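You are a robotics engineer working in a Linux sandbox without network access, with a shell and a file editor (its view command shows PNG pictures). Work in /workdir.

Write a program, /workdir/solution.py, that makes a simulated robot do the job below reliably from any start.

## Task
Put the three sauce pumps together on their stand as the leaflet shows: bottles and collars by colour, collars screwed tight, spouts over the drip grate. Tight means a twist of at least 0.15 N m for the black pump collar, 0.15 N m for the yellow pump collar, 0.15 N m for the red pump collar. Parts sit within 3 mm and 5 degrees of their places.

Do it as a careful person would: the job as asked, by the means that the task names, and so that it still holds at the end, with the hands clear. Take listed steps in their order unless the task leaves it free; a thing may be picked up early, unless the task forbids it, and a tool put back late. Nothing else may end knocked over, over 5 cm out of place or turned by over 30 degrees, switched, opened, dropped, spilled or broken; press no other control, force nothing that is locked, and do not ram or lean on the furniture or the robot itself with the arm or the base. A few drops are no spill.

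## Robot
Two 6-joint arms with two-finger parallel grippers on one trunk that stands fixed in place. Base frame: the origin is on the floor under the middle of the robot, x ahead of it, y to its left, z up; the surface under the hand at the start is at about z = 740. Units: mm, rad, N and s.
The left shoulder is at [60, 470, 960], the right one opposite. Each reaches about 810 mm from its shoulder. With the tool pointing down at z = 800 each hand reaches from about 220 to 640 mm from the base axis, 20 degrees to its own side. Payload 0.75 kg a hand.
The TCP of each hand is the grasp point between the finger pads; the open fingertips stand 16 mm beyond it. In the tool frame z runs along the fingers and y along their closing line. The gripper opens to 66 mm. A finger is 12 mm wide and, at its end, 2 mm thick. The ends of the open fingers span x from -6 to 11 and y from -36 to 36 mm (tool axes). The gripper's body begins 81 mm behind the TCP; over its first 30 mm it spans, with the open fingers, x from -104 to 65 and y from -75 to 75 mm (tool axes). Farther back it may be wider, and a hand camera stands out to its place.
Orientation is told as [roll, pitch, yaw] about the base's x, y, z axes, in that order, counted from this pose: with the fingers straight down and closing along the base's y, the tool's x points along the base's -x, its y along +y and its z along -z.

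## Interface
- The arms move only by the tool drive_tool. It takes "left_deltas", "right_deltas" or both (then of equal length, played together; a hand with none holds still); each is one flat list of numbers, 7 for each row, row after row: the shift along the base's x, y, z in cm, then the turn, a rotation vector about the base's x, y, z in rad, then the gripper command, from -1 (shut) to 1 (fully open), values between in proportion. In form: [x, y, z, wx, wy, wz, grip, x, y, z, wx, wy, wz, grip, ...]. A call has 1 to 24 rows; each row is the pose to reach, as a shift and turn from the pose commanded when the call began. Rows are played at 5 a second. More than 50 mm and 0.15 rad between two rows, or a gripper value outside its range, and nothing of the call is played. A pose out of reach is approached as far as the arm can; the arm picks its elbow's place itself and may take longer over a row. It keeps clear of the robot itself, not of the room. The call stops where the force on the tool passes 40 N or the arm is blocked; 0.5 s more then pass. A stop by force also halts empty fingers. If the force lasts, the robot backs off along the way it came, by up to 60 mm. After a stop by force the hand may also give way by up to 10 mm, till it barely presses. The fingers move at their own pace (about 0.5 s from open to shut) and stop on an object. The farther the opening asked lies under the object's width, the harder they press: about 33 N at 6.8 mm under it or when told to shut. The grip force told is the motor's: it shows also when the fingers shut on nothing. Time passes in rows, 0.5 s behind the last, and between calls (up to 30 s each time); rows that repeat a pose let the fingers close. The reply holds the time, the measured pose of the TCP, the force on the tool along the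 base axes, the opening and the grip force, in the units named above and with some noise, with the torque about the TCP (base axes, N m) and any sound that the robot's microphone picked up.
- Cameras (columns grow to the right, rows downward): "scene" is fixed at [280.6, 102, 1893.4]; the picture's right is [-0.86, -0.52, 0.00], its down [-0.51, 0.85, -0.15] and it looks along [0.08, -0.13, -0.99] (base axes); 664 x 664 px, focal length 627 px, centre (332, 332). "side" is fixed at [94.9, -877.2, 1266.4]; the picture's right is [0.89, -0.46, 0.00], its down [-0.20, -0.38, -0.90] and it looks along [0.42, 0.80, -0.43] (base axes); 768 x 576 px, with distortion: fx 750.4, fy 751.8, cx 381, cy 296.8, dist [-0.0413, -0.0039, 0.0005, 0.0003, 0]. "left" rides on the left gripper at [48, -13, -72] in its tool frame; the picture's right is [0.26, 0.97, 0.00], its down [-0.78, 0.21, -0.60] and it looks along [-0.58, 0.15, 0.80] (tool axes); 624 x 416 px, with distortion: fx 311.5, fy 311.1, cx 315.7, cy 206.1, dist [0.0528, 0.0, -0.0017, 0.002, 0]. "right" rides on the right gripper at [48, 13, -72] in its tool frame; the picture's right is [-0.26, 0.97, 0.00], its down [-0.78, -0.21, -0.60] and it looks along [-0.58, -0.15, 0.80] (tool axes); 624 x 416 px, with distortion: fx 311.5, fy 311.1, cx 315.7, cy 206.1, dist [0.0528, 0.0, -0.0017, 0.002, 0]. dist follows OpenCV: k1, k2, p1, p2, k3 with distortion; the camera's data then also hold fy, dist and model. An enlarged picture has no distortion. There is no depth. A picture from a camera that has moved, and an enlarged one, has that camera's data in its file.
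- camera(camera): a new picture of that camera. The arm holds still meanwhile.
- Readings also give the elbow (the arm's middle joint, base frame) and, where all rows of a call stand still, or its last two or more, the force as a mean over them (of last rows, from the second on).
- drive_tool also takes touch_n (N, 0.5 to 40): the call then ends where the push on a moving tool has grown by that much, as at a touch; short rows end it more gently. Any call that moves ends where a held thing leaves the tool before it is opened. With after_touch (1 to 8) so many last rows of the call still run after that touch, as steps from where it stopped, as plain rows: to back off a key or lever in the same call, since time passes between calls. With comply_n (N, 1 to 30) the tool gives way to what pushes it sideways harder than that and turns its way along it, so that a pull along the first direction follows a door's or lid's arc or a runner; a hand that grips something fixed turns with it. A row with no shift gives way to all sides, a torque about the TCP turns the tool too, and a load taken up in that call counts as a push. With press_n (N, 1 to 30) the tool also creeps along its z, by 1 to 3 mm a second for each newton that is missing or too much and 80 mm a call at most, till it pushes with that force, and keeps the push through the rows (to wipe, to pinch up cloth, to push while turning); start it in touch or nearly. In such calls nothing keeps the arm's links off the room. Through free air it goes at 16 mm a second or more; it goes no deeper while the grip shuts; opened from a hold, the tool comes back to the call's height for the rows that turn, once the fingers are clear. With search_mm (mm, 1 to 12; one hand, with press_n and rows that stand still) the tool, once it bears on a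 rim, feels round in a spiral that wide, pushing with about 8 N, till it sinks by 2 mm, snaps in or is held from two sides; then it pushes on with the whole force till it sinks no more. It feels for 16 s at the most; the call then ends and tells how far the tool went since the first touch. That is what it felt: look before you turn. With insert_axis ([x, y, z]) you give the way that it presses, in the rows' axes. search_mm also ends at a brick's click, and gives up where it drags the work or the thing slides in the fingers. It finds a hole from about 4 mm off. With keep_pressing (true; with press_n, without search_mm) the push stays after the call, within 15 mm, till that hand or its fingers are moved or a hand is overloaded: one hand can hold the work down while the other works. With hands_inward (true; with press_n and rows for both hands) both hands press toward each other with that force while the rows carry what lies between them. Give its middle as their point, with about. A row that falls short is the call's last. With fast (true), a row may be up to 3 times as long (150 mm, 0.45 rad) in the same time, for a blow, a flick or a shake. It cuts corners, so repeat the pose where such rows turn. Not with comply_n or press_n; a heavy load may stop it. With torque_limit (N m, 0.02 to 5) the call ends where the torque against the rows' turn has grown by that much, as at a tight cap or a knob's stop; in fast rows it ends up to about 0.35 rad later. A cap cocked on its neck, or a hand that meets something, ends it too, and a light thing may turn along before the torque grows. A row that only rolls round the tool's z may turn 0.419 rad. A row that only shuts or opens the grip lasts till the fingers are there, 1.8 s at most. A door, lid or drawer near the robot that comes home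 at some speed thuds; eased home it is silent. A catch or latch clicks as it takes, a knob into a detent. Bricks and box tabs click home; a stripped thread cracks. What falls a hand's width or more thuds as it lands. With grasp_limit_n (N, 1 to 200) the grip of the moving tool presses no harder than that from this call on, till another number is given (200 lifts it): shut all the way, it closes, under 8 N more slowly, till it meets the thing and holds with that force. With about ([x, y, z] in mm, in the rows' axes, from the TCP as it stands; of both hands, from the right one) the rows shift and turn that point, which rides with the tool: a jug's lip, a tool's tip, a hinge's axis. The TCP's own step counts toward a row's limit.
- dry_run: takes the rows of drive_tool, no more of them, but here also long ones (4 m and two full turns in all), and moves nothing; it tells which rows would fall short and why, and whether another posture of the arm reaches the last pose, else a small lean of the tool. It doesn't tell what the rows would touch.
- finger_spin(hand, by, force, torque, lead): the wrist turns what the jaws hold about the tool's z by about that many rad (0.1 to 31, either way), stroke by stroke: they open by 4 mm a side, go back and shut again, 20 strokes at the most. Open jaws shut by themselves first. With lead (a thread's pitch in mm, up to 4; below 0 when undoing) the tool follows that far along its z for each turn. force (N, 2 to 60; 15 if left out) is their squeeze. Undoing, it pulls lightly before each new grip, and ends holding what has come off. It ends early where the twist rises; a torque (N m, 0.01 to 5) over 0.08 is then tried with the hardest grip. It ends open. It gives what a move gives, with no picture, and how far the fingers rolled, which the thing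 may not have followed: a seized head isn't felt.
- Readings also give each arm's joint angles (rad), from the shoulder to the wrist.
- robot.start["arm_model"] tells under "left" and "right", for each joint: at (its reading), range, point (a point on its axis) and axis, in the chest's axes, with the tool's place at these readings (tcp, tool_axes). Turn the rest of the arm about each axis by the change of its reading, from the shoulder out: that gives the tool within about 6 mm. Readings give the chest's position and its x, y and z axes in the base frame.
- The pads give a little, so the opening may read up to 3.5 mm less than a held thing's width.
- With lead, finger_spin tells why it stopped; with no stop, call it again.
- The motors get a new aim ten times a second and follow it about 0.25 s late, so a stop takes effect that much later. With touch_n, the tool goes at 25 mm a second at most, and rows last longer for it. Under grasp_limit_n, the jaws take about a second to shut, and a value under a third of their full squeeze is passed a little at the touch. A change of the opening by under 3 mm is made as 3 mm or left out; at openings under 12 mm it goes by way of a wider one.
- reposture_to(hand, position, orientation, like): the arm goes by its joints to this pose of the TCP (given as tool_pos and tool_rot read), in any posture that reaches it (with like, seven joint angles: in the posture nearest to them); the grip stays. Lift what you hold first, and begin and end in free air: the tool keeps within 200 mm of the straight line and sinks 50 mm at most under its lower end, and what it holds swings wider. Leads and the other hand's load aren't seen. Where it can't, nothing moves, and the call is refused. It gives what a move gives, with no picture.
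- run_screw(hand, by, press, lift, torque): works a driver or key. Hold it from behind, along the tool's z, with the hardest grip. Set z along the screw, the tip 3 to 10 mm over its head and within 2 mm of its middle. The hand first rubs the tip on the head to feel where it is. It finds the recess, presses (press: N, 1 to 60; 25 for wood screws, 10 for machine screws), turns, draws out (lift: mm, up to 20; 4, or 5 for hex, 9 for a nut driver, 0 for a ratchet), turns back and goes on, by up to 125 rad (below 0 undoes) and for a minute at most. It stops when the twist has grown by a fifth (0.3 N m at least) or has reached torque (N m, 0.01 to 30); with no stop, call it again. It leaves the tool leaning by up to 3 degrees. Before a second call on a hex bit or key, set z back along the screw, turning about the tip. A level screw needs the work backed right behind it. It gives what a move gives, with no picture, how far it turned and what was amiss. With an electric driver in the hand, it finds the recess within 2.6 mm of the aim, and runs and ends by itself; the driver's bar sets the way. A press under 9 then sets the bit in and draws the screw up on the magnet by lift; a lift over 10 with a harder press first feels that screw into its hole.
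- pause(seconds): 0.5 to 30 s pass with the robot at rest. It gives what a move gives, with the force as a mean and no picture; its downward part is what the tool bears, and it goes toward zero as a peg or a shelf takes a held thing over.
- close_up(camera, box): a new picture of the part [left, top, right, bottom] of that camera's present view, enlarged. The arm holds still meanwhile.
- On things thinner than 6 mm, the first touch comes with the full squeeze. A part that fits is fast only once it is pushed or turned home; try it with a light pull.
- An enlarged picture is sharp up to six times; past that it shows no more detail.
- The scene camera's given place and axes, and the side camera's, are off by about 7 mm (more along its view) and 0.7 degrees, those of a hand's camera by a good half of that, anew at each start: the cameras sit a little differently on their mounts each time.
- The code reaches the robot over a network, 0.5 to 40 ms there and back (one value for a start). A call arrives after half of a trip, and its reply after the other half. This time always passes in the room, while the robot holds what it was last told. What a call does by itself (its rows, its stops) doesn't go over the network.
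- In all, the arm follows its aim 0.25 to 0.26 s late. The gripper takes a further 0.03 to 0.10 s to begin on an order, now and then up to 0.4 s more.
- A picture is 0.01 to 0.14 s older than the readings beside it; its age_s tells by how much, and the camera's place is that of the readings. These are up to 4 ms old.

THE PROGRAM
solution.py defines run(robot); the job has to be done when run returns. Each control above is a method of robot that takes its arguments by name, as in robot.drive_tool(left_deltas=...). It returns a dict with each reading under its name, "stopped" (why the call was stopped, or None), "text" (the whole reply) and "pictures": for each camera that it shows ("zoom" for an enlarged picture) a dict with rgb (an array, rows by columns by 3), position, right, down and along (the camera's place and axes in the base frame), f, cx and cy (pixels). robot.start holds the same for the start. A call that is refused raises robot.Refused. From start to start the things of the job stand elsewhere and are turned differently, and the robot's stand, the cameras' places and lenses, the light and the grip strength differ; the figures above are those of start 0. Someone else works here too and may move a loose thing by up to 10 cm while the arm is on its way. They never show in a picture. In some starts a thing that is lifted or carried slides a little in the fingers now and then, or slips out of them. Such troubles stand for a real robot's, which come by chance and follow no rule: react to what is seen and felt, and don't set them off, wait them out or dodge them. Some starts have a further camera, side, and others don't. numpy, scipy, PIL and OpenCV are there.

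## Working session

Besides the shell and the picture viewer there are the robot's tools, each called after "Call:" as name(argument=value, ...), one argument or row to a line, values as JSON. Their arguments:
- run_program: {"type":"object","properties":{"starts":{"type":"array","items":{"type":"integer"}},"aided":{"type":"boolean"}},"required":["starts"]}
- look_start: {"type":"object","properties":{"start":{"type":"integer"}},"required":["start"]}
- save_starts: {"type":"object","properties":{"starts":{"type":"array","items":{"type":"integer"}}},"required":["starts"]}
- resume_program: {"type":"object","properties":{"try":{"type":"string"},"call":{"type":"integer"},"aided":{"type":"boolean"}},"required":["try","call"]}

Start 0 reads:
t: 0.0
left_tool_pos: [275.7, 91.3, 1071.8]
left_tool_rot: [0.011, 0.005, 0.0]
left_wrist_force: [0.3, -0.4, 0.1]
left_torque: [0.04, 0.03, -0.02]
left_width: 66.0
left_gripper_force: 0.3
left_joint angles: [1.054, 0.283, 0.0, 1.154, 0.0, 1.717, 1.052]
left_elbow: [129.9, 346.8, 1231.1]
right_tool_pos: [414.2, -295.7, 1028.0]
right_tool_rot: [-0.005, 0.01, 0.002]
right_wrist_force: [-1.0, -0.5, -0.4]
right_torque: [0.03, 0.02, 0.03]
right_width: 66.0
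right_gripper_force: 0.0
right_joint angles: [0.457, 0.131, 0.0, 1.513, 0.0, 1.51, 0.456]
right_elbow: [148.1, -427.0, 1250.1]
chest position: [-0.1, -0.1, 960.1]
chest axes: [[1.0, 0.0, 0.0], [0.0, 1.0, 0.0], [0.0, 0.0, 1.0]]
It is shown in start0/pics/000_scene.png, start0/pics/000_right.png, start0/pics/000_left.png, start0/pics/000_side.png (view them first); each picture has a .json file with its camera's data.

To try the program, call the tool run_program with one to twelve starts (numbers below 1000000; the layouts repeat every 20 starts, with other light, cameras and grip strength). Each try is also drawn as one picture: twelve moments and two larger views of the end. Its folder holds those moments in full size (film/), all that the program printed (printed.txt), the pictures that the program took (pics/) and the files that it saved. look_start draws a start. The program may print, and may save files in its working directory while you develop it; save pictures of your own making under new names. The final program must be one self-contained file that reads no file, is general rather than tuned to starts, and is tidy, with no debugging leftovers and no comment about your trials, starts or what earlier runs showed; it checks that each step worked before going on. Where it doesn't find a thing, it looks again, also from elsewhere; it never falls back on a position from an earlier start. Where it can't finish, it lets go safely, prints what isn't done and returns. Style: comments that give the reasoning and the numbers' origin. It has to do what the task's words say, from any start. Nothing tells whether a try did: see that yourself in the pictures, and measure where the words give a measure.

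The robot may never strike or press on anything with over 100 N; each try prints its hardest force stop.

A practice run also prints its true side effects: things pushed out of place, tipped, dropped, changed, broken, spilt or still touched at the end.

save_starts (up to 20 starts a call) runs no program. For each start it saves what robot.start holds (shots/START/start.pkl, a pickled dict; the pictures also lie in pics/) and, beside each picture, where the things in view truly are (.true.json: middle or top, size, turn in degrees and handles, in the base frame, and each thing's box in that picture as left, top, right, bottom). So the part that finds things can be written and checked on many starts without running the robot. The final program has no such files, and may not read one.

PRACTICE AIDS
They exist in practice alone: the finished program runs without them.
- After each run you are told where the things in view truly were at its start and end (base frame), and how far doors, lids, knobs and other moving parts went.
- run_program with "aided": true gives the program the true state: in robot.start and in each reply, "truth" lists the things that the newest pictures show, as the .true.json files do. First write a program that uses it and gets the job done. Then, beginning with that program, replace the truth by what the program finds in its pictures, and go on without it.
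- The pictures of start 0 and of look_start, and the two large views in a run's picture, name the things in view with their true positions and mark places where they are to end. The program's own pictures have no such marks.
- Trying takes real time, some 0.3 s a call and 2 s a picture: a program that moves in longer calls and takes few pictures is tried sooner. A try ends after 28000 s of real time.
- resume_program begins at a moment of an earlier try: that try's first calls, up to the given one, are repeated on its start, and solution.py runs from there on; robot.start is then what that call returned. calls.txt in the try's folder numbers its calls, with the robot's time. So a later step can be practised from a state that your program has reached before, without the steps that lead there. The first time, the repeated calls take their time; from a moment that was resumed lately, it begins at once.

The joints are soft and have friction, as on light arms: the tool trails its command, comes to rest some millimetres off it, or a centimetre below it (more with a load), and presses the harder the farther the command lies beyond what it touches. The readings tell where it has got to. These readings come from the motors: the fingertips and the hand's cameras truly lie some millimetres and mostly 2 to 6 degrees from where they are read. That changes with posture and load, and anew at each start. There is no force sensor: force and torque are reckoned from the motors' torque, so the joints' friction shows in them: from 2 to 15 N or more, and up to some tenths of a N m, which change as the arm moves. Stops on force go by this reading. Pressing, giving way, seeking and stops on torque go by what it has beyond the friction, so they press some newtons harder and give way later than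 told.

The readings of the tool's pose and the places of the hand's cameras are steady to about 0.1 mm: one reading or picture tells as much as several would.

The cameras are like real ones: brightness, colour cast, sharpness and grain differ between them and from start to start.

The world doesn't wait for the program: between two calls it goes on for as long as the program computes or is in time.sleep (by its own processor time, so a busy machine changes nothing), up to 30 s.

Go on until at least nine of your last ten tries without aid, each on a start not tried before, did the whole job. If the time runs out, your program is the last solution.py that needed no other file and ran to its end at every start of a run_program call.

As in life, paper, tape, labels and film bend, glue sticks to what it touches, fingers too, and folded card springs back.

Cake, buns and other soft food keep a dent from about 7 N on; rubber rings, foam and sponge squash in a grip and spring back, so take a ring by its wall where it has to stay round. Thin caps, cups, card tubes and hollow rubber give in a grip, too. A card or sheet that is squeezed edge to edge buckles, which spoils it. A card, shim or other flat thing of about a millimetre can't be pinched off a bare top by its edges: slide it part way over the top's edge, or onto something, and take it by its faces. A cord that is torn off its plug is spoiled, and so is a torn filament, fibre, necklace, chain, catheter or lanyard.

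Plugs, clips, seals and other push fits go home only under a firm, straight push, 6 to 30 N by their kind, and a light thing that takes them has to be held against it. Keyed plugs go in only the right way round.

```bash
cd /workdir; ls -laR . | head -60; nproc; free -g; python3 -c "import cv2, scipy, numpy; print(cv2.__version__, scipy.__version__, numpy.__version__)"; for f in start0/pics/*.json; do echo $f; cat $f; echo; done
```

```text
.:
total 16
drwxr-xr-x  4 agent agent 4096 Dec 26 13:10 .
drwxr-xr-x 22 root  root  4096 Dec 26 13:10 ..
drwxr-xr-x  2 agent agent 4096 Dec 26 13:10 pics
drwxr-xr-x  3 agent agent 4096 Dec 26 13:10 start0

./pics:
total 8
drwxr-xr-x 2 agent agent 4096 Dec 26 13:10 .
drwxr-xr-x 4 agent agent 4096 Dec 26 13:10 ..

./start0:
total 12
drwxr-xr-x 3 agent agent 4096 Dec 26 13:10 .
drwxr-xr-x 4 agent agent 4096 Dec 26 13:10 ..
drwxr-xr-x 2 agent agent 4096 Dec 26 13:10 pics

./start0/pics:
total 1780
drwxr-xr-x 2 agent agent   4096 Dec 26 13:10 .
drwxr-xr-x 3 agent agent   4096 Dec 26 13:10 ..
-rw-r--r-- 1 agent agent    269 Jan  1  1970 000_left.json
-rw-r--r-- 1 agent agent 329067 Jan  1  1970 000_left.png
-rw-r--r-- 1 agent agent    272 Jan  1  1970 000_right.json
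-rw-r--r-- 1 agent agent 282177 Jan  1  1970 000_right.png
-rw-r--r-- 1 agent agent    197 Jan  1  1970 000_scene.json
-rw-r--r-- 1 agent agent 590781 Jan  1  1970 000_scene.png
-rw-r--r-- 1 agent agent    275 Jan  1  1970 000_side.json
-rw-r--r-- 1 agent agent 585836 Jan  1  1970 000_side.png
2
               total        used        free      shared  buff/cache   available
Mem:               3           0           3           0           0           3
Swap:              0           0           0
4.12.0 1.16.1 2.3.5
start0/pics/000_left.json
{"position": [227.4, 78.4, 1144.5], "right": [-0.2549, 0.9669, 0.0112], "down": [0.7778, 0.1981, 0.5964], "along": [0.5745, 0.1608, -0.8026], "f": 311.5, "cx": 315.7, "cy": 206.1, "fy": 311.1, "dist": [0.0528, 0.0, -0.0017, 0.002, 0], "model": "radial", "age_s": 0.055}
start0/pics/000_right.json
{"position": [367.6, -282.0, 1100.1], "right": [0.255, 0.9669, -0.0076], "down": [0.7807, -0.2013, 0.5915], "along": [0.5704, -0.1568, -0.8063], "f": 311.5, "cx": 315.7, "cy": 206.1, "fy": 311.1, "dist": [0.0528, 0.0, -0.0017, 0.002, 0], "model": "radial", "age_s": 0.026}
start0/pics/000_scene.json
{"position": [280.6, 102.0, 1893.4], "right": [-0.8571, -0.5151, 0.0], "down": [-0.5091, 0.8471, -0.1524], "along": [0.0785, -0.1307, -0.9883], "f": 626.7, "cx": 332.0, "cy": 332.0, "age_s": 0.081}
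start0/pics/000_side.json
{"position": [94.9, -877.2, 1266.4], "right": [0.8856, -0.4645, 0.0], "down": [-0.2007, -0.3827, -0.9018], "along": [0.4189, 0.7986, -0.4321], "f": 750.4, "cx": 381.0, "cy": 296.8, "fy": 751.8, "dist": [-0.0413, -0.0039, 0.0005, 0.0003, 0], "model": "radial", "age_s": 0.042}
```

View /workdir/start0/pics/000_scene.png

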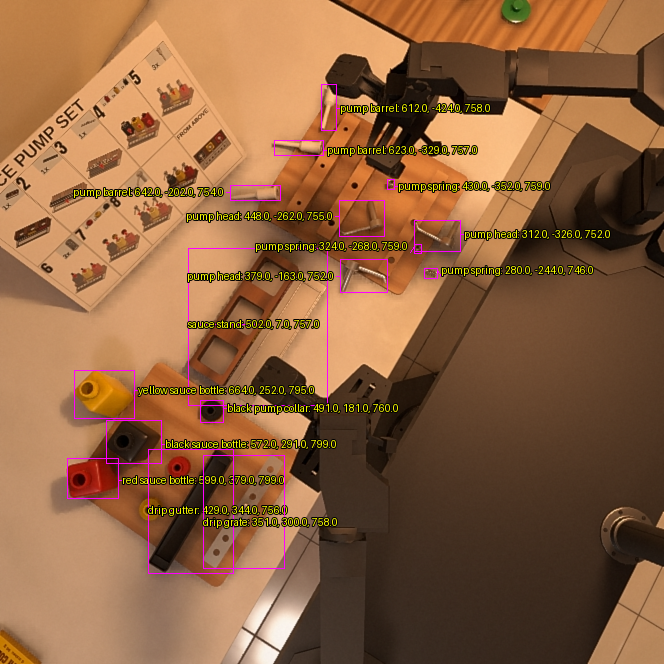

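View /workdir/start0/pics/000_side.png

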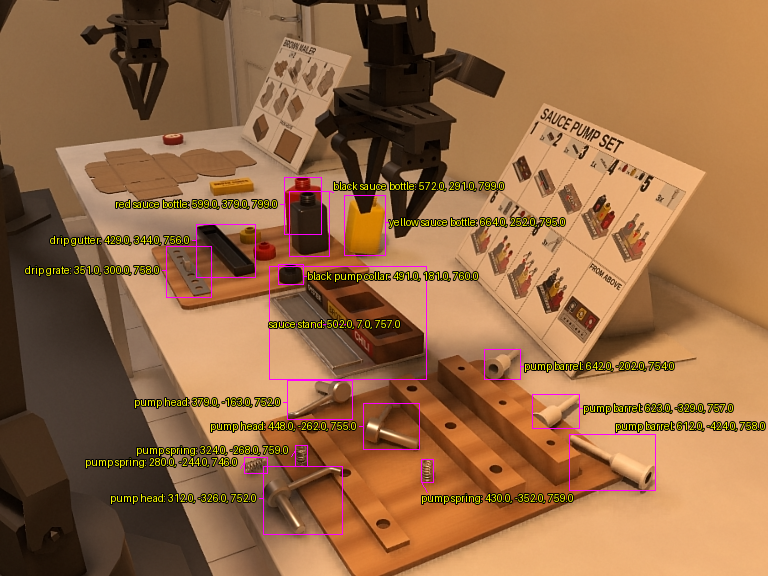

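View /workdir/start0/pics/000_left.png

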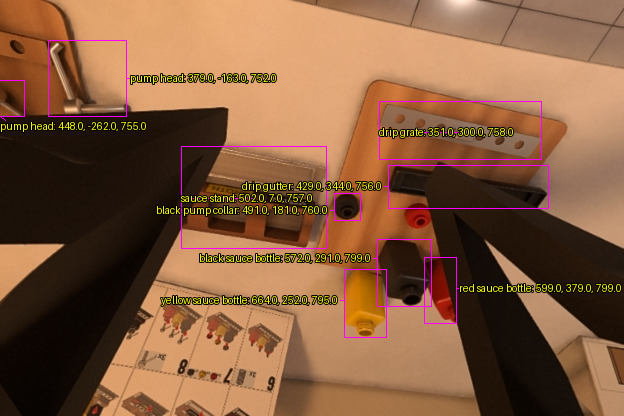

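View /workdir/start0/pics/000_right.png

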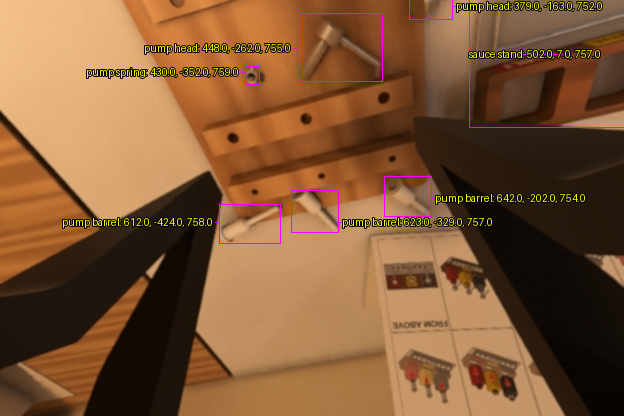

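```bash
cd /workdir; cat > solution.py <<'E'
import pickle, numpy as np
def run(robot):
    s=robot.start
    for k,v in s.items():
        if k!='pictures': print(k, v)
    print(dir(robot))
    for cam,box in [('scene',[0,20,290,310]),('side',[450,95,740,385]),('side',[500,100,620,220]),('side',[600,130,720,250]),('side',[450,210,570,330]),('side',[540,250,660,370]),('side',[260,260,440,390]),('side',[140,160,400,320]),('side',[230,360,460,540]),('side',[440,330,680,510]),('scene',[170,240,340,410]),('scene',[60,360,300,600]),('scene',[220,70,470,320])]:
        r=robot.close_up(camera=cam,box=box)
        z=r['pictures']['zoom']
        print(cam,box,z['rgb'].shape,{k:v for k,v in z.items() if k!='rgb'})
    print(r['text'])
    print(r.keys())
E
```

```text
(no output)
```

Call:
run_program(
  starts=[0],
  aided=true,
)

```text
start 0: the program ran to its end; ended at 0 s after 13 calls; force stops 0; side effects: none; picture: runs/001_start0/film.png
truly, at the start (base frame, mm): sauce stand middle [502.0, 7.0, 757.0], turned -91.0 degrees; black sauce bottle middle [572.0, 291.0, 799.0], turned -92.0 degrees; pump barrel middle [642.0, -202.0, 754.0], turned -56.0 degrees; pump spring middle [430.0, -352.0, 759.0], turned -127.0 degrees; pump head middle [379.0, -163.0, 752.0], turned -61.0 degrees; yellow sauce bottle middle [664.0, 252.0, 795.0], turned -102.0 degrees; pump barrel middle [623.0, -329.0, 757.0], turned -71.0 degrees; pump spring middle [280.0, -244.0, 746.0], turned -83.0 degrees; pump head middle [312.0, -326.0, 752.0], turned 69.0 degrees; red sauce bottle middle [599.0, 379.0, 799.0], turned 132.0 degrees; pump barrel middle [612.0, -424.0, 758.0], turned 17.0 degrees; pump spring middle [324.0, -268.0, 759.0], turned -80.0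 degrees; pump head middle [448.0, -262.0, 755.0], turned 173.0 degrees; drip gutter middle [429.0, 344.0, 756.0], turned 91.0 degrees; drip grate middle [351.0, 300.0, 758.0], turned -92.0 degrees; black pump collar middle [491.0, 181.0, 760.0], turned -15.0 degrees
truly, at the end (base frame, mm): sauce stand middle [502.0, 7.0, 757.0], turned -91.0 degrees; black sauce bottle middle [572.0, 291.0, 799.0], turned -92.0 degrees; pump barrel middle [642.0, -202.0, 754.0], turned -56.0 degrees; pump spring middle [430.0, -352.0, 759.0], turned -127.0 degrees; pump head middle [379.0, -163.0, 752.0], turned -61.0 degrees; yellow sauce bottle middle [664.0, 252.0, 795.0], turned -102.0 degrees; pump barrel middle [623.0, -329.0, 757.0], turned -71.0 degrees; pump spring middle [280.0, -244.0, 746.0], turned -83.0 degrees; pump head middle [312.0, -326.0, 752.0], turned 69.0 degrees; red sauce bottle middle [599.0, 379.0, 799.0], turned 132.0 degrees; pump barrel middle [612.0, -424.0, 758.0], turned 17.0 degrees; pump spring middle [324.0, -268.0, 759.0], turned -80.0 degrees; pump head middle [448.0, -262.0, 755.0], turned 173.0 degrees; drip gutter middle [429.0, 344.0, 756.0], turned 91.0 degrees; drip grate middle [351.0, 300.0, 758.0], turned -92.0 degrees; black pump collar middle [491.0, 181.0, 760.0], turned -15.0 degrees
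 ]), 'down': array([-0.2007, -0.3827, -0.9018]), 'along': array([ 0.4189,  0.7986, -0.4321]), 'f': 3599.3, 'cx': -236.3, 'cy': 416.8, 'age_s': 0.068}
side [540, 250, 660, 370] (576, 768, 3) {'position': array([  94.9, -877.2, 1266.4]), 'right': array([ 0.8856, -0.4645,  0.    ]), 'down': array([-0.2007, -0.3827, -0.9018]), 'along': array([ 0.4189,  0.7986, -0.4321]), 'f': 3586.7, 'cx': -667.5, 'cy': 224.9, 'age_s': 0.032}
side [260, 260, 440, 390] (576, 768, 3) {'position': array([  94.9, -877.2, 1266.4]), 'right': array([ 0.8856, -0.4645,  0.    ]), 'down': array([-0.2007, -0.3827, -0.9018]), 'along': array([ 0.4189,  0.7986, -0.4321]), 'f': 3197.8, 'cx': 516.3, 'cy': 167.8, 'age_s': 0.062}
side [140, 160, 400, 320] (576, 768, 3) {'position': array([  94.9, -877.2, 1266.4]), 'right': array([ 0.8856, -0.4645,  0.    ]), 'down': array([-0.2007, -0.3827, -0.9018]), 'along': array([ 0.4189,  0.7986, -0.4321]), 'f': 2203.3, 'cx': 712.0, 'cy': 455.6, 'age_s': 0.082}
side [230, 360, 460, 540] (576, 768, 3) {'position': array([  94.9, -877.2, 1266.4]), 'right': array([ 0.8856, -0.4645,  0.    ]), 'down': array([-0.2007, -0.3827, -0.9018]), 'along': array([ 0.4189,  0.7986, -0.4321]), 'f': 2387.3, 'cx': 499.3, 'cy': -200.7, 'age_s': 0.045}
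side [440, 330, 680, 510] (576, 768, 3) {'position': array([  94.9, -877.2, 1266.4]), 'right': array([ 0.8856, -0.4645,  0.    ]), 'down': array([-0.2007, -0.3827, -0.9018]), 'along': array([ 0.4189,  0.7986, -0.4321]), 'f': 2372.9, 'cx': -186.7, 'cy': -104.3, 'age_s': 0.075}
scene [170, 240, 340, 410] (664, 664, 3) {'position': array([ 280.6,  102. , 1893.4]), 'right': array([-0.8571, -0.5151,  0.    ]), 'down': array([-0.5091,  0.8471, -0.1524]), 'along': array([ 0.0785, -0.1307, -0.9883]), 'f': 2447.8, 'cx': 632.8, 'cy': 359.3, 'age_s': 0.077}
scene [60, 360, 300, 600] (664, 664, 3) {'position': array([ 280.6,  102. , 1893.4]), 'right': array([-0.8571, -0.5151,  0.    ]), 'down': array([-0.5091,  0.8471, -0.1524]), 'along': array([ 0.0785, -0.1307, -0.9883]), 'f': 1733.8, 'cx': 752.5, 'cy': -77.5, 'age_s': 0.05}
scene [220, 70, 470, 320] (664, 664, 3) {'position': array([ 280.6,  102. , 1893.4]), 'right': array([-0.8571, -0.5151,  0.    ]), 'down': array([-0.5091,  0.8471, -0.1524]), 'along': array([ 0.0785, -0.1307, -0.9883]), 'f': 1664.5, 'cx': 297.5, 'cy': 695.9, 'age_s': 0.08}
2.66 times; it has an f, cx and cy of its own
dict_keys(['stopped', 'text', '2.66 times; it has an f, cx and cy of its own', 'truth', 'pictures'])
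```

Call:
save_starts(
  starts=[0,1,2,3,4,5,6,7,8,9,10,11,12,13,14,15,16,17,18,19],
)

```text
shots/0: start.pkl, pics/000_scene.true.json, pics/000_right.true.json, pics/000_left.true.json, pics/000_side.true.json
shots/1: start.pkl, pics/000_scene.true.json, pics/000_right.true.json, pics/000_left.true.json, pics/000_side.true.json
shots/2: start.pkl, pics/000_scene.true.json, pics/000_right.true.json, pics/000_left.true.json, pics/000_side.true.json
shots/3: start.pkl, pics/000_scene.true.json, pics/000_right.true.json, pics/000_left.true.json, pics/000_side.true.json
shots/4: start.pkl, pics/000_scene.true.json, pics/000_right.true.json, pics/000_left.true.json, pics/000_side.true.json
shots/5: start.pkl, pics/000_scene.true.json, pics/000_right.true.json, pics/000_left.true.json, pics/000_side.true.json
shots/6: start.pkl, pics/000_scene.true.json, pics/000_right.true.json, pics/000_left.true.json, pics/000_side.true.json
shots/7: start.pkl, pics/000_scene.true.json, pics/000_right.true.json, pics/000_left.true.json, pics/000_side.true.json
shots/8: start.pkl, pics/000_scene.true.json, pics/000_right.true.json, pics/000_left.true.json, pics/000_side.true.json
shots/9: start.pkl, pics/000_scene.true.json, pics/000_right.true.json, pics/000_left.true.json, pics/000_side.true.json
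shots/10: start.pkl, pics/000_scene.true.json, pics/000_right.true.json, pics/000_left.true.json, pics/000_side.true.json
shots/11: start.pkl, pics/000_scene.true.json, pics/000_right.true.json, pics/000_left.true.json, pics/000_side.true.json
shots/12: start.pkl, pics/000_scene.true.json, pics/000_right.true.json, pics/000_left.true.json, pics/000_side.true.json
shots/13: start.pkl, pics/000_scene.true.json, pics/000_right.true.json, pics/000_left.true.json, pics/000_side.true.json
shots/14: start.pkl, pics/000_scene.true.json, pics/000_right.true.json, pics/000_left.true.json, pics/000_side.true.json
shots/15: start.pkl, pics/000_scene.true.json, pics/000_right.true.json, pics/000_left.true.json, pics/000_side.true.json
shots/16: start.pkl, pics/000_scene.true.json, pics/000_right.true.json, pics/000_left.true.json, pics/000_side.true.json
shots/17: start.pkl, pics/000_scene.true.json, pics/000_right.true.json, pics/000_left.true.json, pics/000_side.true.json
shots/18: start.pkl, pics/000_scene.true.json, pics/000_right.true.json, pics/000_left.true.json, pics/000_side.true.json
shots/19: start.pkl, pics/000_scene.true.json, pics/000_right.true.json, pics/000_left.true.json, pics/000_side.true.json
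```

```bash
cd /workdir; ls -R runs/001_start0; head -c 9000 runs/001_start0/printed.txt; ls shots/*/pics | grep -c side.png; cat shots/0/pics/000_scene.true.json
```

```text
runs/001_start0:
calls.txt
film
film.png
pics
printed.txt
solution.py

runs/001_start0/film:
00_0s.png
01_0s.png
02_0s.png
03_0s.png
04_0s.png
05_0s.png
06_0s.png
07_0s.png
08_0s.png
09_0s.png
10_0s.png
11_0s.png

runs/001_start0/pics:
000_left.json
000_left.png
000_right.json
000_right.png
000_scene.json
000_scene.png
000_side.json
000_side.png
001_zoom.json
001_zoom.png
002_zoom.json
002_zoom.png
003_zoom.json
003_zoom.png
004_zoom.json
004_zoom.png
005_zoom.json
005_zoom.png
006_zoom.json
006_zoom.png
007_zoom.json
007_zoom.png
008_zoom.json
008_zoom.png
009_zoom.json
009_zoom.png
010_zoom.json
010_zoom.png
011_zoom.json
011_zoom.png
012_zoom.json
012_zoom.png
013_zoom.json
013_zoom.png
stopped None
text t: 0.0
left_tool_pos: [275.7, 91.3, 1071.8]
left_tool_rot: [0.011, 0.005, 0.0]
left_wrist_force: [0.3, -0.4, 0.1]
left_torque: [0.04, 0.03, -0.02]
left_width: 66.0
left_gripper_force: 0.3
left_joint angles: [1.054, 0.283, 0.0, 1.154, 0.0, 1.717, 1.052]
left_elbow: [129.9, 346.8, 1231.1]
right_tool_pos: [414.2, -295.7, 1028.0]
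right_tool_rot: [-0.005, 0.01, 0.002]
right_wrist_force: [-1.0, -0.5, -0.4]
right_torque: [0.03, 0.02, 0.03]
right_width: 66.0
right_gripper_force: 0.0
right_joint angles: [0.457, 0.131, 0.0, 1.513, 0.0, 1.51, 0.456]
right_elbow: [148.1, -427.0, 1250.1]
chest position: [-0.1, -0.1, 960.1]
chest axes: [[1.0, 0.0, 0.0], [0.0, 1.0, 0.0], [0.0, 0.0, 1.0]]
t 0.0
left_tool_pos [275.7, 91.3, 1071.8]
left_tool_rot [0.011, 0.005, 0.0]
left_wrist_force [0.3, -0.4, 0.1]
left_torque [0.04, 0.03, -0.02]
left_width 66.0
left_gripper_force 0.3
left_joint angles [1.054, 0.283, 0.0, 1.154, 0.0, 1.717, 1.052]
left_elbow [129.9, 346.8, 1231.1]
right_tool_pos [414.2, -295.7, 1028.0]
right_tool_rot [-0.005, 0.01, 0.002]
right_wrist_force [-1.0, -0.5, -0.4]
right_torque [0.03, 0.02, 0.03]
right_width 66.0
right_gripper_force 0.0
right_joint angles [0.457, 0.131, 0.0, 1.513, 0.0, 1.51, 0.456]
right_elbow [148.1, -427.0, 1250.1]
chest position [-0.1, -0.1, 960.1]
chest axes [[1.0, 0.0, 0.0], [0.0, 1.0, 0.0], [0.0, 0.0, 1.0]]
truth [{'name': 'sauce stand', 'centre': [502.0, 7.0, 757.0], 'size': [260.0, 134.0, 34.0], 'yaw': -91.0, 'tilt': 0, 'foot_top_z': [740.0, 774.0]}, {'name': 'black sauce bottle', 'centre': [572.0, 291.0, 799.0], 'size': [55.0, 55.0, 102.0], 'yaw': -92.0, 'tilt': 0, 'foot_top_z': [748.0, 850.0]}, {'name': 'pump barrel', 'centre': [642.0, -202.0, 754.0], 'size': [27.0, 27.0, 93.0], 'yaw': -56.0, 'tilt': 78, 'foot_top_z': [729.0, 778.0]}, {'name': 'pump spring', 'centre': [430.0, -352.0, 759.0], 'size': [12.0, 12.0, 22.0], 'yaw': -127.0, 'tilt': 0, 'foot_top_z': [748.0, 770.0]}, {'name': 'pump head', 'centre': [379.0, -163.0, 752.0], 'size': [26.0, 85.0, 60.0], 'yaw': -61.0, 'tilt': 71, 'foot_top_z': [725.0, 778.0]}, {'name': 'yellow sauce bottle', 'centre': [664.0, 252.0, 795.0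], 'size': [55.0, 55.0, 102.0], 'yaw': -102.0, 'tilt': 10, 'foot_top_z': [740.0, 850.0]}, {'name': 'pump barrel', 'centre': [623.0, -329.0, 757.0], 'size': [27.0, 27.0, 93.0], 'yaw': -71.0, 'tilt': 84, 'foot_top_z': [736.0, 778.0]}, {'name': 'pump spring', 'centre': [280.0, -244.0, 746.0], 'size': [12.0, 12.0, 22.0], 'yaw': -83.0, 'tilt': 90, 'foot_top_z': [738.0, 753.0]}, {'name': 'pump head', 'centre': [312.0, -326.0, 752.0], 'size': [26.0, 85.0, 60.0], 'yaw': 69.0, 'tilt': 81, 'foot_top_z': [732.0, 773.0]}, {'name': 'red sauce bottle', 'centre': [599.0, 379.0, 799.0], 'size': [55.0, 55.0, 102.0], 'yaw': 132.0, 'tilt': 0, 'foot_top_z': [748.0, 850.0]}, {'name': 'pump barrel', 'centre': [612.0, -424.0, 758.0], 'size': [27.0, 27.0, 93.0], 'yaw': 17.0, 'tilt': 92, 'foot_top_z': [740.0, 776.0]}, {'name': 'pump spring', 'centre': [324.0, -268.0, 759.0], 'size': [12.0, 12.0, 22.0], 'yaw': -80.0, 'tilt': 0, 'foot_top_z': [748.0, 770.0]}, {'name': 'pump head', 'centre': [448.0, -262.0, 755.0], 'size': [26.0, 85.0, 60.0], 'yaw': 173.0, 'tilt': 81, 'foot_top_z': [732.0, 777.0]}, {'name': 'drip gutter', 'centre': [429.0, 344.0, 756.0], 'size': [222.0, 36.0, 17.0], 'yaw': 91.0, 'tilt': 0, 'foot_top_z': [748.0, 765.0]}, {'name': 'drip grate', 'centre': [351.0, 300.0, 758.0], 'size': [214.0, 28.0, 21.0], 'yaw': -92.0, 'tilt': 0, 'foot_top_z': [748.0, 769.0]}, {'name': 'black pump collar', 'centre': [491.0, 181.0, 760.0], 'size': [38.0, 38.0, 24.0], 'yaw': -15.0, 'tilt': 0, 'foot_top_z': [748.0, 772.0]}]
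arm_model {'left': {'at': [1.05331, 0.28309, 0.0, 1.15331, -0.00052, 1.71688, 1.05191], 'range': [[-3.05433, 3.05433], [-1.81514, 1.22173], [0.0, 0.0], [0.03491, 3.10669], [-3.05433, 3.05433], [-1.8326, 2.19911], [-3.05433, 3.05433]], 'point': [[60.0, 470.0, -48.0], [60.0, 470.0, 0.0], [60.0, 470.0, 0.0], [129.7, 347.5, 271.4], [227.8, 175.2, 298.3], [276.8, 89.1, 311.7], [276.2, 90.2, 206.9]], 'axis': [[0.0, 0.0, -1.0], [0.8691, 0.4946, 0.0], [0.0, 0.0, 0.0], [0.8691, 0.4946, 0.0], [-0.4902, 0.8612, -0.1341], [0.8691, 0.4947, 0.0006], [0.0053, -0.0104, 0.9999]], 'slides': [False, False, False, False, False, False, False], 'tcp': [275.8, 91.2, 111.9], 'tool_axes': [[-1.0, 0.0005, 0.0045], [0.0006, 0.9999, 0.0104], [-0.0045, 0.0104, -0.9999]]}, 'right': {'at': [0.45797, 0.1302, 0.0, 1.5139, -0.0007, 1.50954, 0.45588], 'range': [[-3.05433, 3.05433], [-1.81514, 1.22173], [0.0, 0.0], [0.03491, 3.10669], [-3.05433, 3.05433], [-1.8326, 2.19911], [-3.05433, 3.05433]], 'point': [[60.0, -470.0, -48.1], [60.0, -470.0, 0.0], [60.0, -470.0, 0.0], [147.9, -426.7, 289.7], [326.8, -338.5, 275.1], [416.3, -294.4, 267.8], [415.2, -295.0, 163.0]], 'axis': [[0.0, 0.0, 1.0], [-0.4422, 0.8969, 0.0], [0.0, 0.0, 0.0], [-0.4422, 0.8969, 0.0], [0.8945, 0.441, -0.0732], [-0.4422, 0.8969, -0.0008], [-0.0104, -0.006, -0.9999]], 'slides': [False, False, False, False, False, False, False], 'tcp': [414.2, -295.6, 68.0], 'tool_axes': [[-1.0, -0.0013, 0.0097], [-0.0014, 1.0, -0.006], [-0.0097, -0.006, -0.9999]]}}
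['Refused', '__class__', '__delattr__', '__dict__', '__dir__', '__doc__', '__eq__', '__firstlineno__', '__format__', '__ge__', '__getattr__', '__getattribute__', '__getstate__', '__gt__', '__hash__', '__init__', '__init_subclass__', '__le__', '__lt__', '__module__', '__ne__', '__new__', '__reduce__', '__reduce_ex__', '__repr__', '__setattr__', '__sizeof__', '__static_attributes__', '__str__', '__subclasshook__', '__weakref__', '_answer', '_n', 'start']
scene [0, 20, 290, 310] (664, 664, 3) {'position': array([ 280.6,  102. , 1893.4]), 'right': array([-0.8571, -0.5151,  0.    ]), 'down': array([-0.5091,  0.8471, -0.1524]), 'along': array([ 0.0785, -0.1307, -0.9883]), 'f': 1434.9, 'cx': 760.2, 'cy': 714.4, 'age_s': 0.065}
side [450, 95, 740, 385] (576, 768, 3) {'position': array([  94.9, -877.2, 1266.4]), 'right': array([ 0.8856, -0.4645,  0.    ]), 'down': array([-0.2007, -0.3827, -0.9018]), 'along': array([ 0.4189,  0.7986, -0.4321]), 'f': 1474.9, 'cx': -26.6, 'cy': 401.3, 'age_s': 0.055}
side [500, 100, 620, 220] (576, 768, 3) {'position': array([  94.9, -877.2, 1266.4]), 'right': array([ 0.8856, -0.4645,  0.    ]), 'down': array([-0.2007, -0.3827, -0.9018]), 'along': array([ 0.4189,  0.7986, -0.4321]), 'f': 3566.8, 'cx': -471.5, 'cy': 940.9, 'age_s': 0.085}
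side [600, 130, 720, 250] (576, 768, 3) {'position': array([  94.9, -877.2, 1266.4]), 'right': array([ 0.8856, -0.4645,  0.    ]), 'down': array([-0.2007, -0.3827, -0.9018]), 'along': array([ 0.4189,  0.7986, -0.4321]), 'f': 3556.9, 'cx': -949.1, 'cy': 798.2, 'age_s': 0.038}
side [450, 210, 570, 330] (576, 768, 3) {'position': array([  94.9, -877.2, 1266.4]), 'right': array([ 0.8856, -0.4645,  0.    ]), 'down': array([-0.2007, -0.3827, -0.9018]), 'along': array([ 0.4189,  0.7986, -0.4321]), 'f': 3599.3, 'cx': -236.3, 'cy': 416.8, 'age_s': 0.068}
side [540, 250, 660, 370] (576, 768, 3) {'position': array([  94.9, -877.2, 1266.4]), 'right': array([ 0.8856, -0.4645,  0.    ]), 'down': array([-0.2007, -0.3827, -0.9018]), 'along': array([ 0.4189,  0.7986, -0.4321]), 'f': 3586.7, 'cx': -667.5, 'cy': 224.9, 'age_s': 0.032}
side [260, 260, 440, 390] (576, 768, 3) {'position': array([  94.9, -877.2, 1266.4]), 'right': array([ 0.8856, -0.4645,  0.    ]), 'down': array([-0.2007, -0.3827, -0.9018]), 'along': array([ 0.4189,  0.7986, -0.4321]), 'f': 3197.8, 'cx': 516.3, 'cy': 167.8, 'age_s': 0.062}
side [140, 160, 400, 320] (576, 768, 3) {'position': array([  94.9, -877.2, 1266.4]), 'right': array([ 0.8856, -0.4645,  0.    ]), 'down': array([-0.2007, -0.3827, -0.9018]), 'along': array([ 0.4189,  0.7986, -0.4321]), 'f': 2203.3, 'cx': 712.0, 'cy': 455.6, 'age_s': 0.082}
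side [230, 360, 460, 540] (576, 768, 3) {'position': array([  94.9, -877.2, 1266.4]), 'right': array([ 0.8856, -0.4645,  0.    ]), 'down': array([-0.2007, -0.3827, -0.9018]), 'along': array([ 0.4189,  0.7986, -0.4321]), 'f': 2387.3, 'cx': 499.3, 'cy': -200.7, 'age_s': 0.045}
side [440, 330, 680, 510] (576, 768, 3) {'position': array([  94.9, -877.2, 1266.4]), 'right': array([ 0.8856, -0.4645,  0.    ]), 'down': array([-0.2007, -0.3827, -0.9018]), 'along': array([ 0.4189,  0.7986, -0.4321]), 'f': 2372.9, 'cx': -186.7, 'cy': -104.3, 'age_s': 0.075}
scene [170, 240, 340, 410] (664, 664, 3) {'position': array([ 280.6,  102. , 1893.4]), 'right': array([-0.8571, -0.5151,  0.    ]), 'down': array([-0.5091,  0.8471, -0.1524]), 'along': array([ 0.0785, -0.1307, -0.9883]), 'f': 2447.8, 'cx': 632.8, 'cy': 359.3, 'age_s': 0.077}
scene [60, 360, 300, 600] (664, 664, 3) {'position': array([ 280.6,  102. , 1893.4]), 'right': array([-0.8571, -0.5151,  0.    ]), 'down': array([-0.5091,  0.8471, -0.1524]), 'along': array([ 0.0785, -0.1307, -0.9883]), 'f': 1733.8, 'cx': 752.5, 'cy': -77.5, 'age_s': 0.05}
scene [220, 70, 470, 320] (664, 664, 3) {'position': array([ 280.6,20
{"time_s": 0.0, "things": [{"name": "sauce stand", "centre": [502.0, 7.0, 757.0], "size": [260.0, 134.0, 34.0], "yaw": -91.0, "tilt": 0, "foot_top_z": [740.0, 774.0], "box": [188, 248, 327, 405]}, {"name": "black sauce bottle", "centre": [572.0, 291.0, 799.0], "size": [55.0, 55.0, 102.0], "yaw": -92.0, "tilt": 0, "foot_top_z": [748.0, 850.0], "box": [106, 420, 161, 463]}, {"name": "pump barrel", "centre": [642.0, -202.0, 754.0], "size": [27.0, 27.0, 93.0], "yaw": -56.0, "tilt": 78, "foot_top_z": [729.0, 778.0], "box": [230, 185, 280, 200]}, {"name": "pump spring", "centre": [430.0, -352.0, 759.0], "size": [12.0, 12.0, 22.0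], "yaw": -127.0, "tilt": 0, "foot_top_z": [748.0, 770.0], "box": [387, 179, 394, 189]}, {"name": "pump head", "centre": [379.0, -163.0, 752.0], "size": [26.0, 85.0, 60.0], "yaw": -61.0, "tilt": 71, "foot_top_z": [725.0, 778.0], "box": [340, 259, 387, 292]}, {"name": "yellow sauce bottle", "centre": [664.0, 252.0, 795.0], "size": [55.0, 55.0, 102.0], "yaw": -102.0, "tilt": 10, "foot_top_z": [740.0, 850.0], "box": [74, 370, 134, 418]}, {"name": "pump barrel", "centre": [623.0, -329.0, 757.0], "size": [27.0, 27.0, 93.0], "yaw": -71.0, "tilt": 84, "foot_top_z": [736.0, 778.0], "box": [274, 140, 323, 155]}, {"name": "pump spring", "centre": [280.0, -244.0, 746.0], "size": [12.0, 12.0, 22.0], "yaw": -83.0, "tilt": 90, "foot_top_z": [738.0, 753.0], "box": [424, 268, 437, 278]}, {"name": "pump head", "centre": [312.0, -326.0, 752.0], "size": [26.0, 85.0, 60.0], "yaw": 69.0, "tilt": 81, "foot_top_z": [732.0, 773.0], "box": [414, 220, 460, 251]}, {"name": "red sauce bottle", "centre": [599.0, 379.0, 799.0], "size": [55.0, 55.0, 102.0], "yaw": 132.0, "tilt": 0, "foot_top_z": [748.0, 850.0], "box": [67, 458, 118, 498]}, {"name": "pump barrel", "centre": [612.0, -424.0, 758.0], "size": [27.0, 27.0, 93.0], "yaw": 17.0, "tilt": 92, "foot_top_z": [740.0, 776.0], "box": [321, 84, 336, 130]}, {"name": "pump spring", "centre": [324.0, -268.0, 759.0], "size": [12.0, 12.0, 22.0], "yaw": -80.0, "tilt": 0, "foot_top_z": [748.0, 770.0], "box": [414, 244, 421, 253]}, {"name": "pump head", "centre": [448.0, -262.0, 755.0], "size": [26.0, 85.0, 60.0], "yaw": 173.0, "tilt": 81, "foot_top_z": [732.0, 777.0], "box": [339, 200, 384, 236]}, {"name": "drip gutter", "centre": [429.0, 344.0, 756.0], "size": [222.0, 36.0, 17.0], "yaw": 91.0, "tilt": 0, "foot_top_z": [748.0, 765.0], "box": [148, 449, 233,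 573]}, {"name": "drip grate", "centre": [351.0, 300.0, 758.0], "size": [214.0, 28.0, 21.0], "yaw": -92.0, "tilt": 0, "foot_top_z": [748.0, 769.0], "box": [203, 455, 284, 568]}, {"name": "black pump collar", "centre": [491.0, 181.0, 760.0], "size": [38.0, 38.0, 24.0], "yaw": -15.0, "tilt": 0, "foot_top_z": [748.0, 772.0], "box": [200, 400, 223, 422]}]}
```

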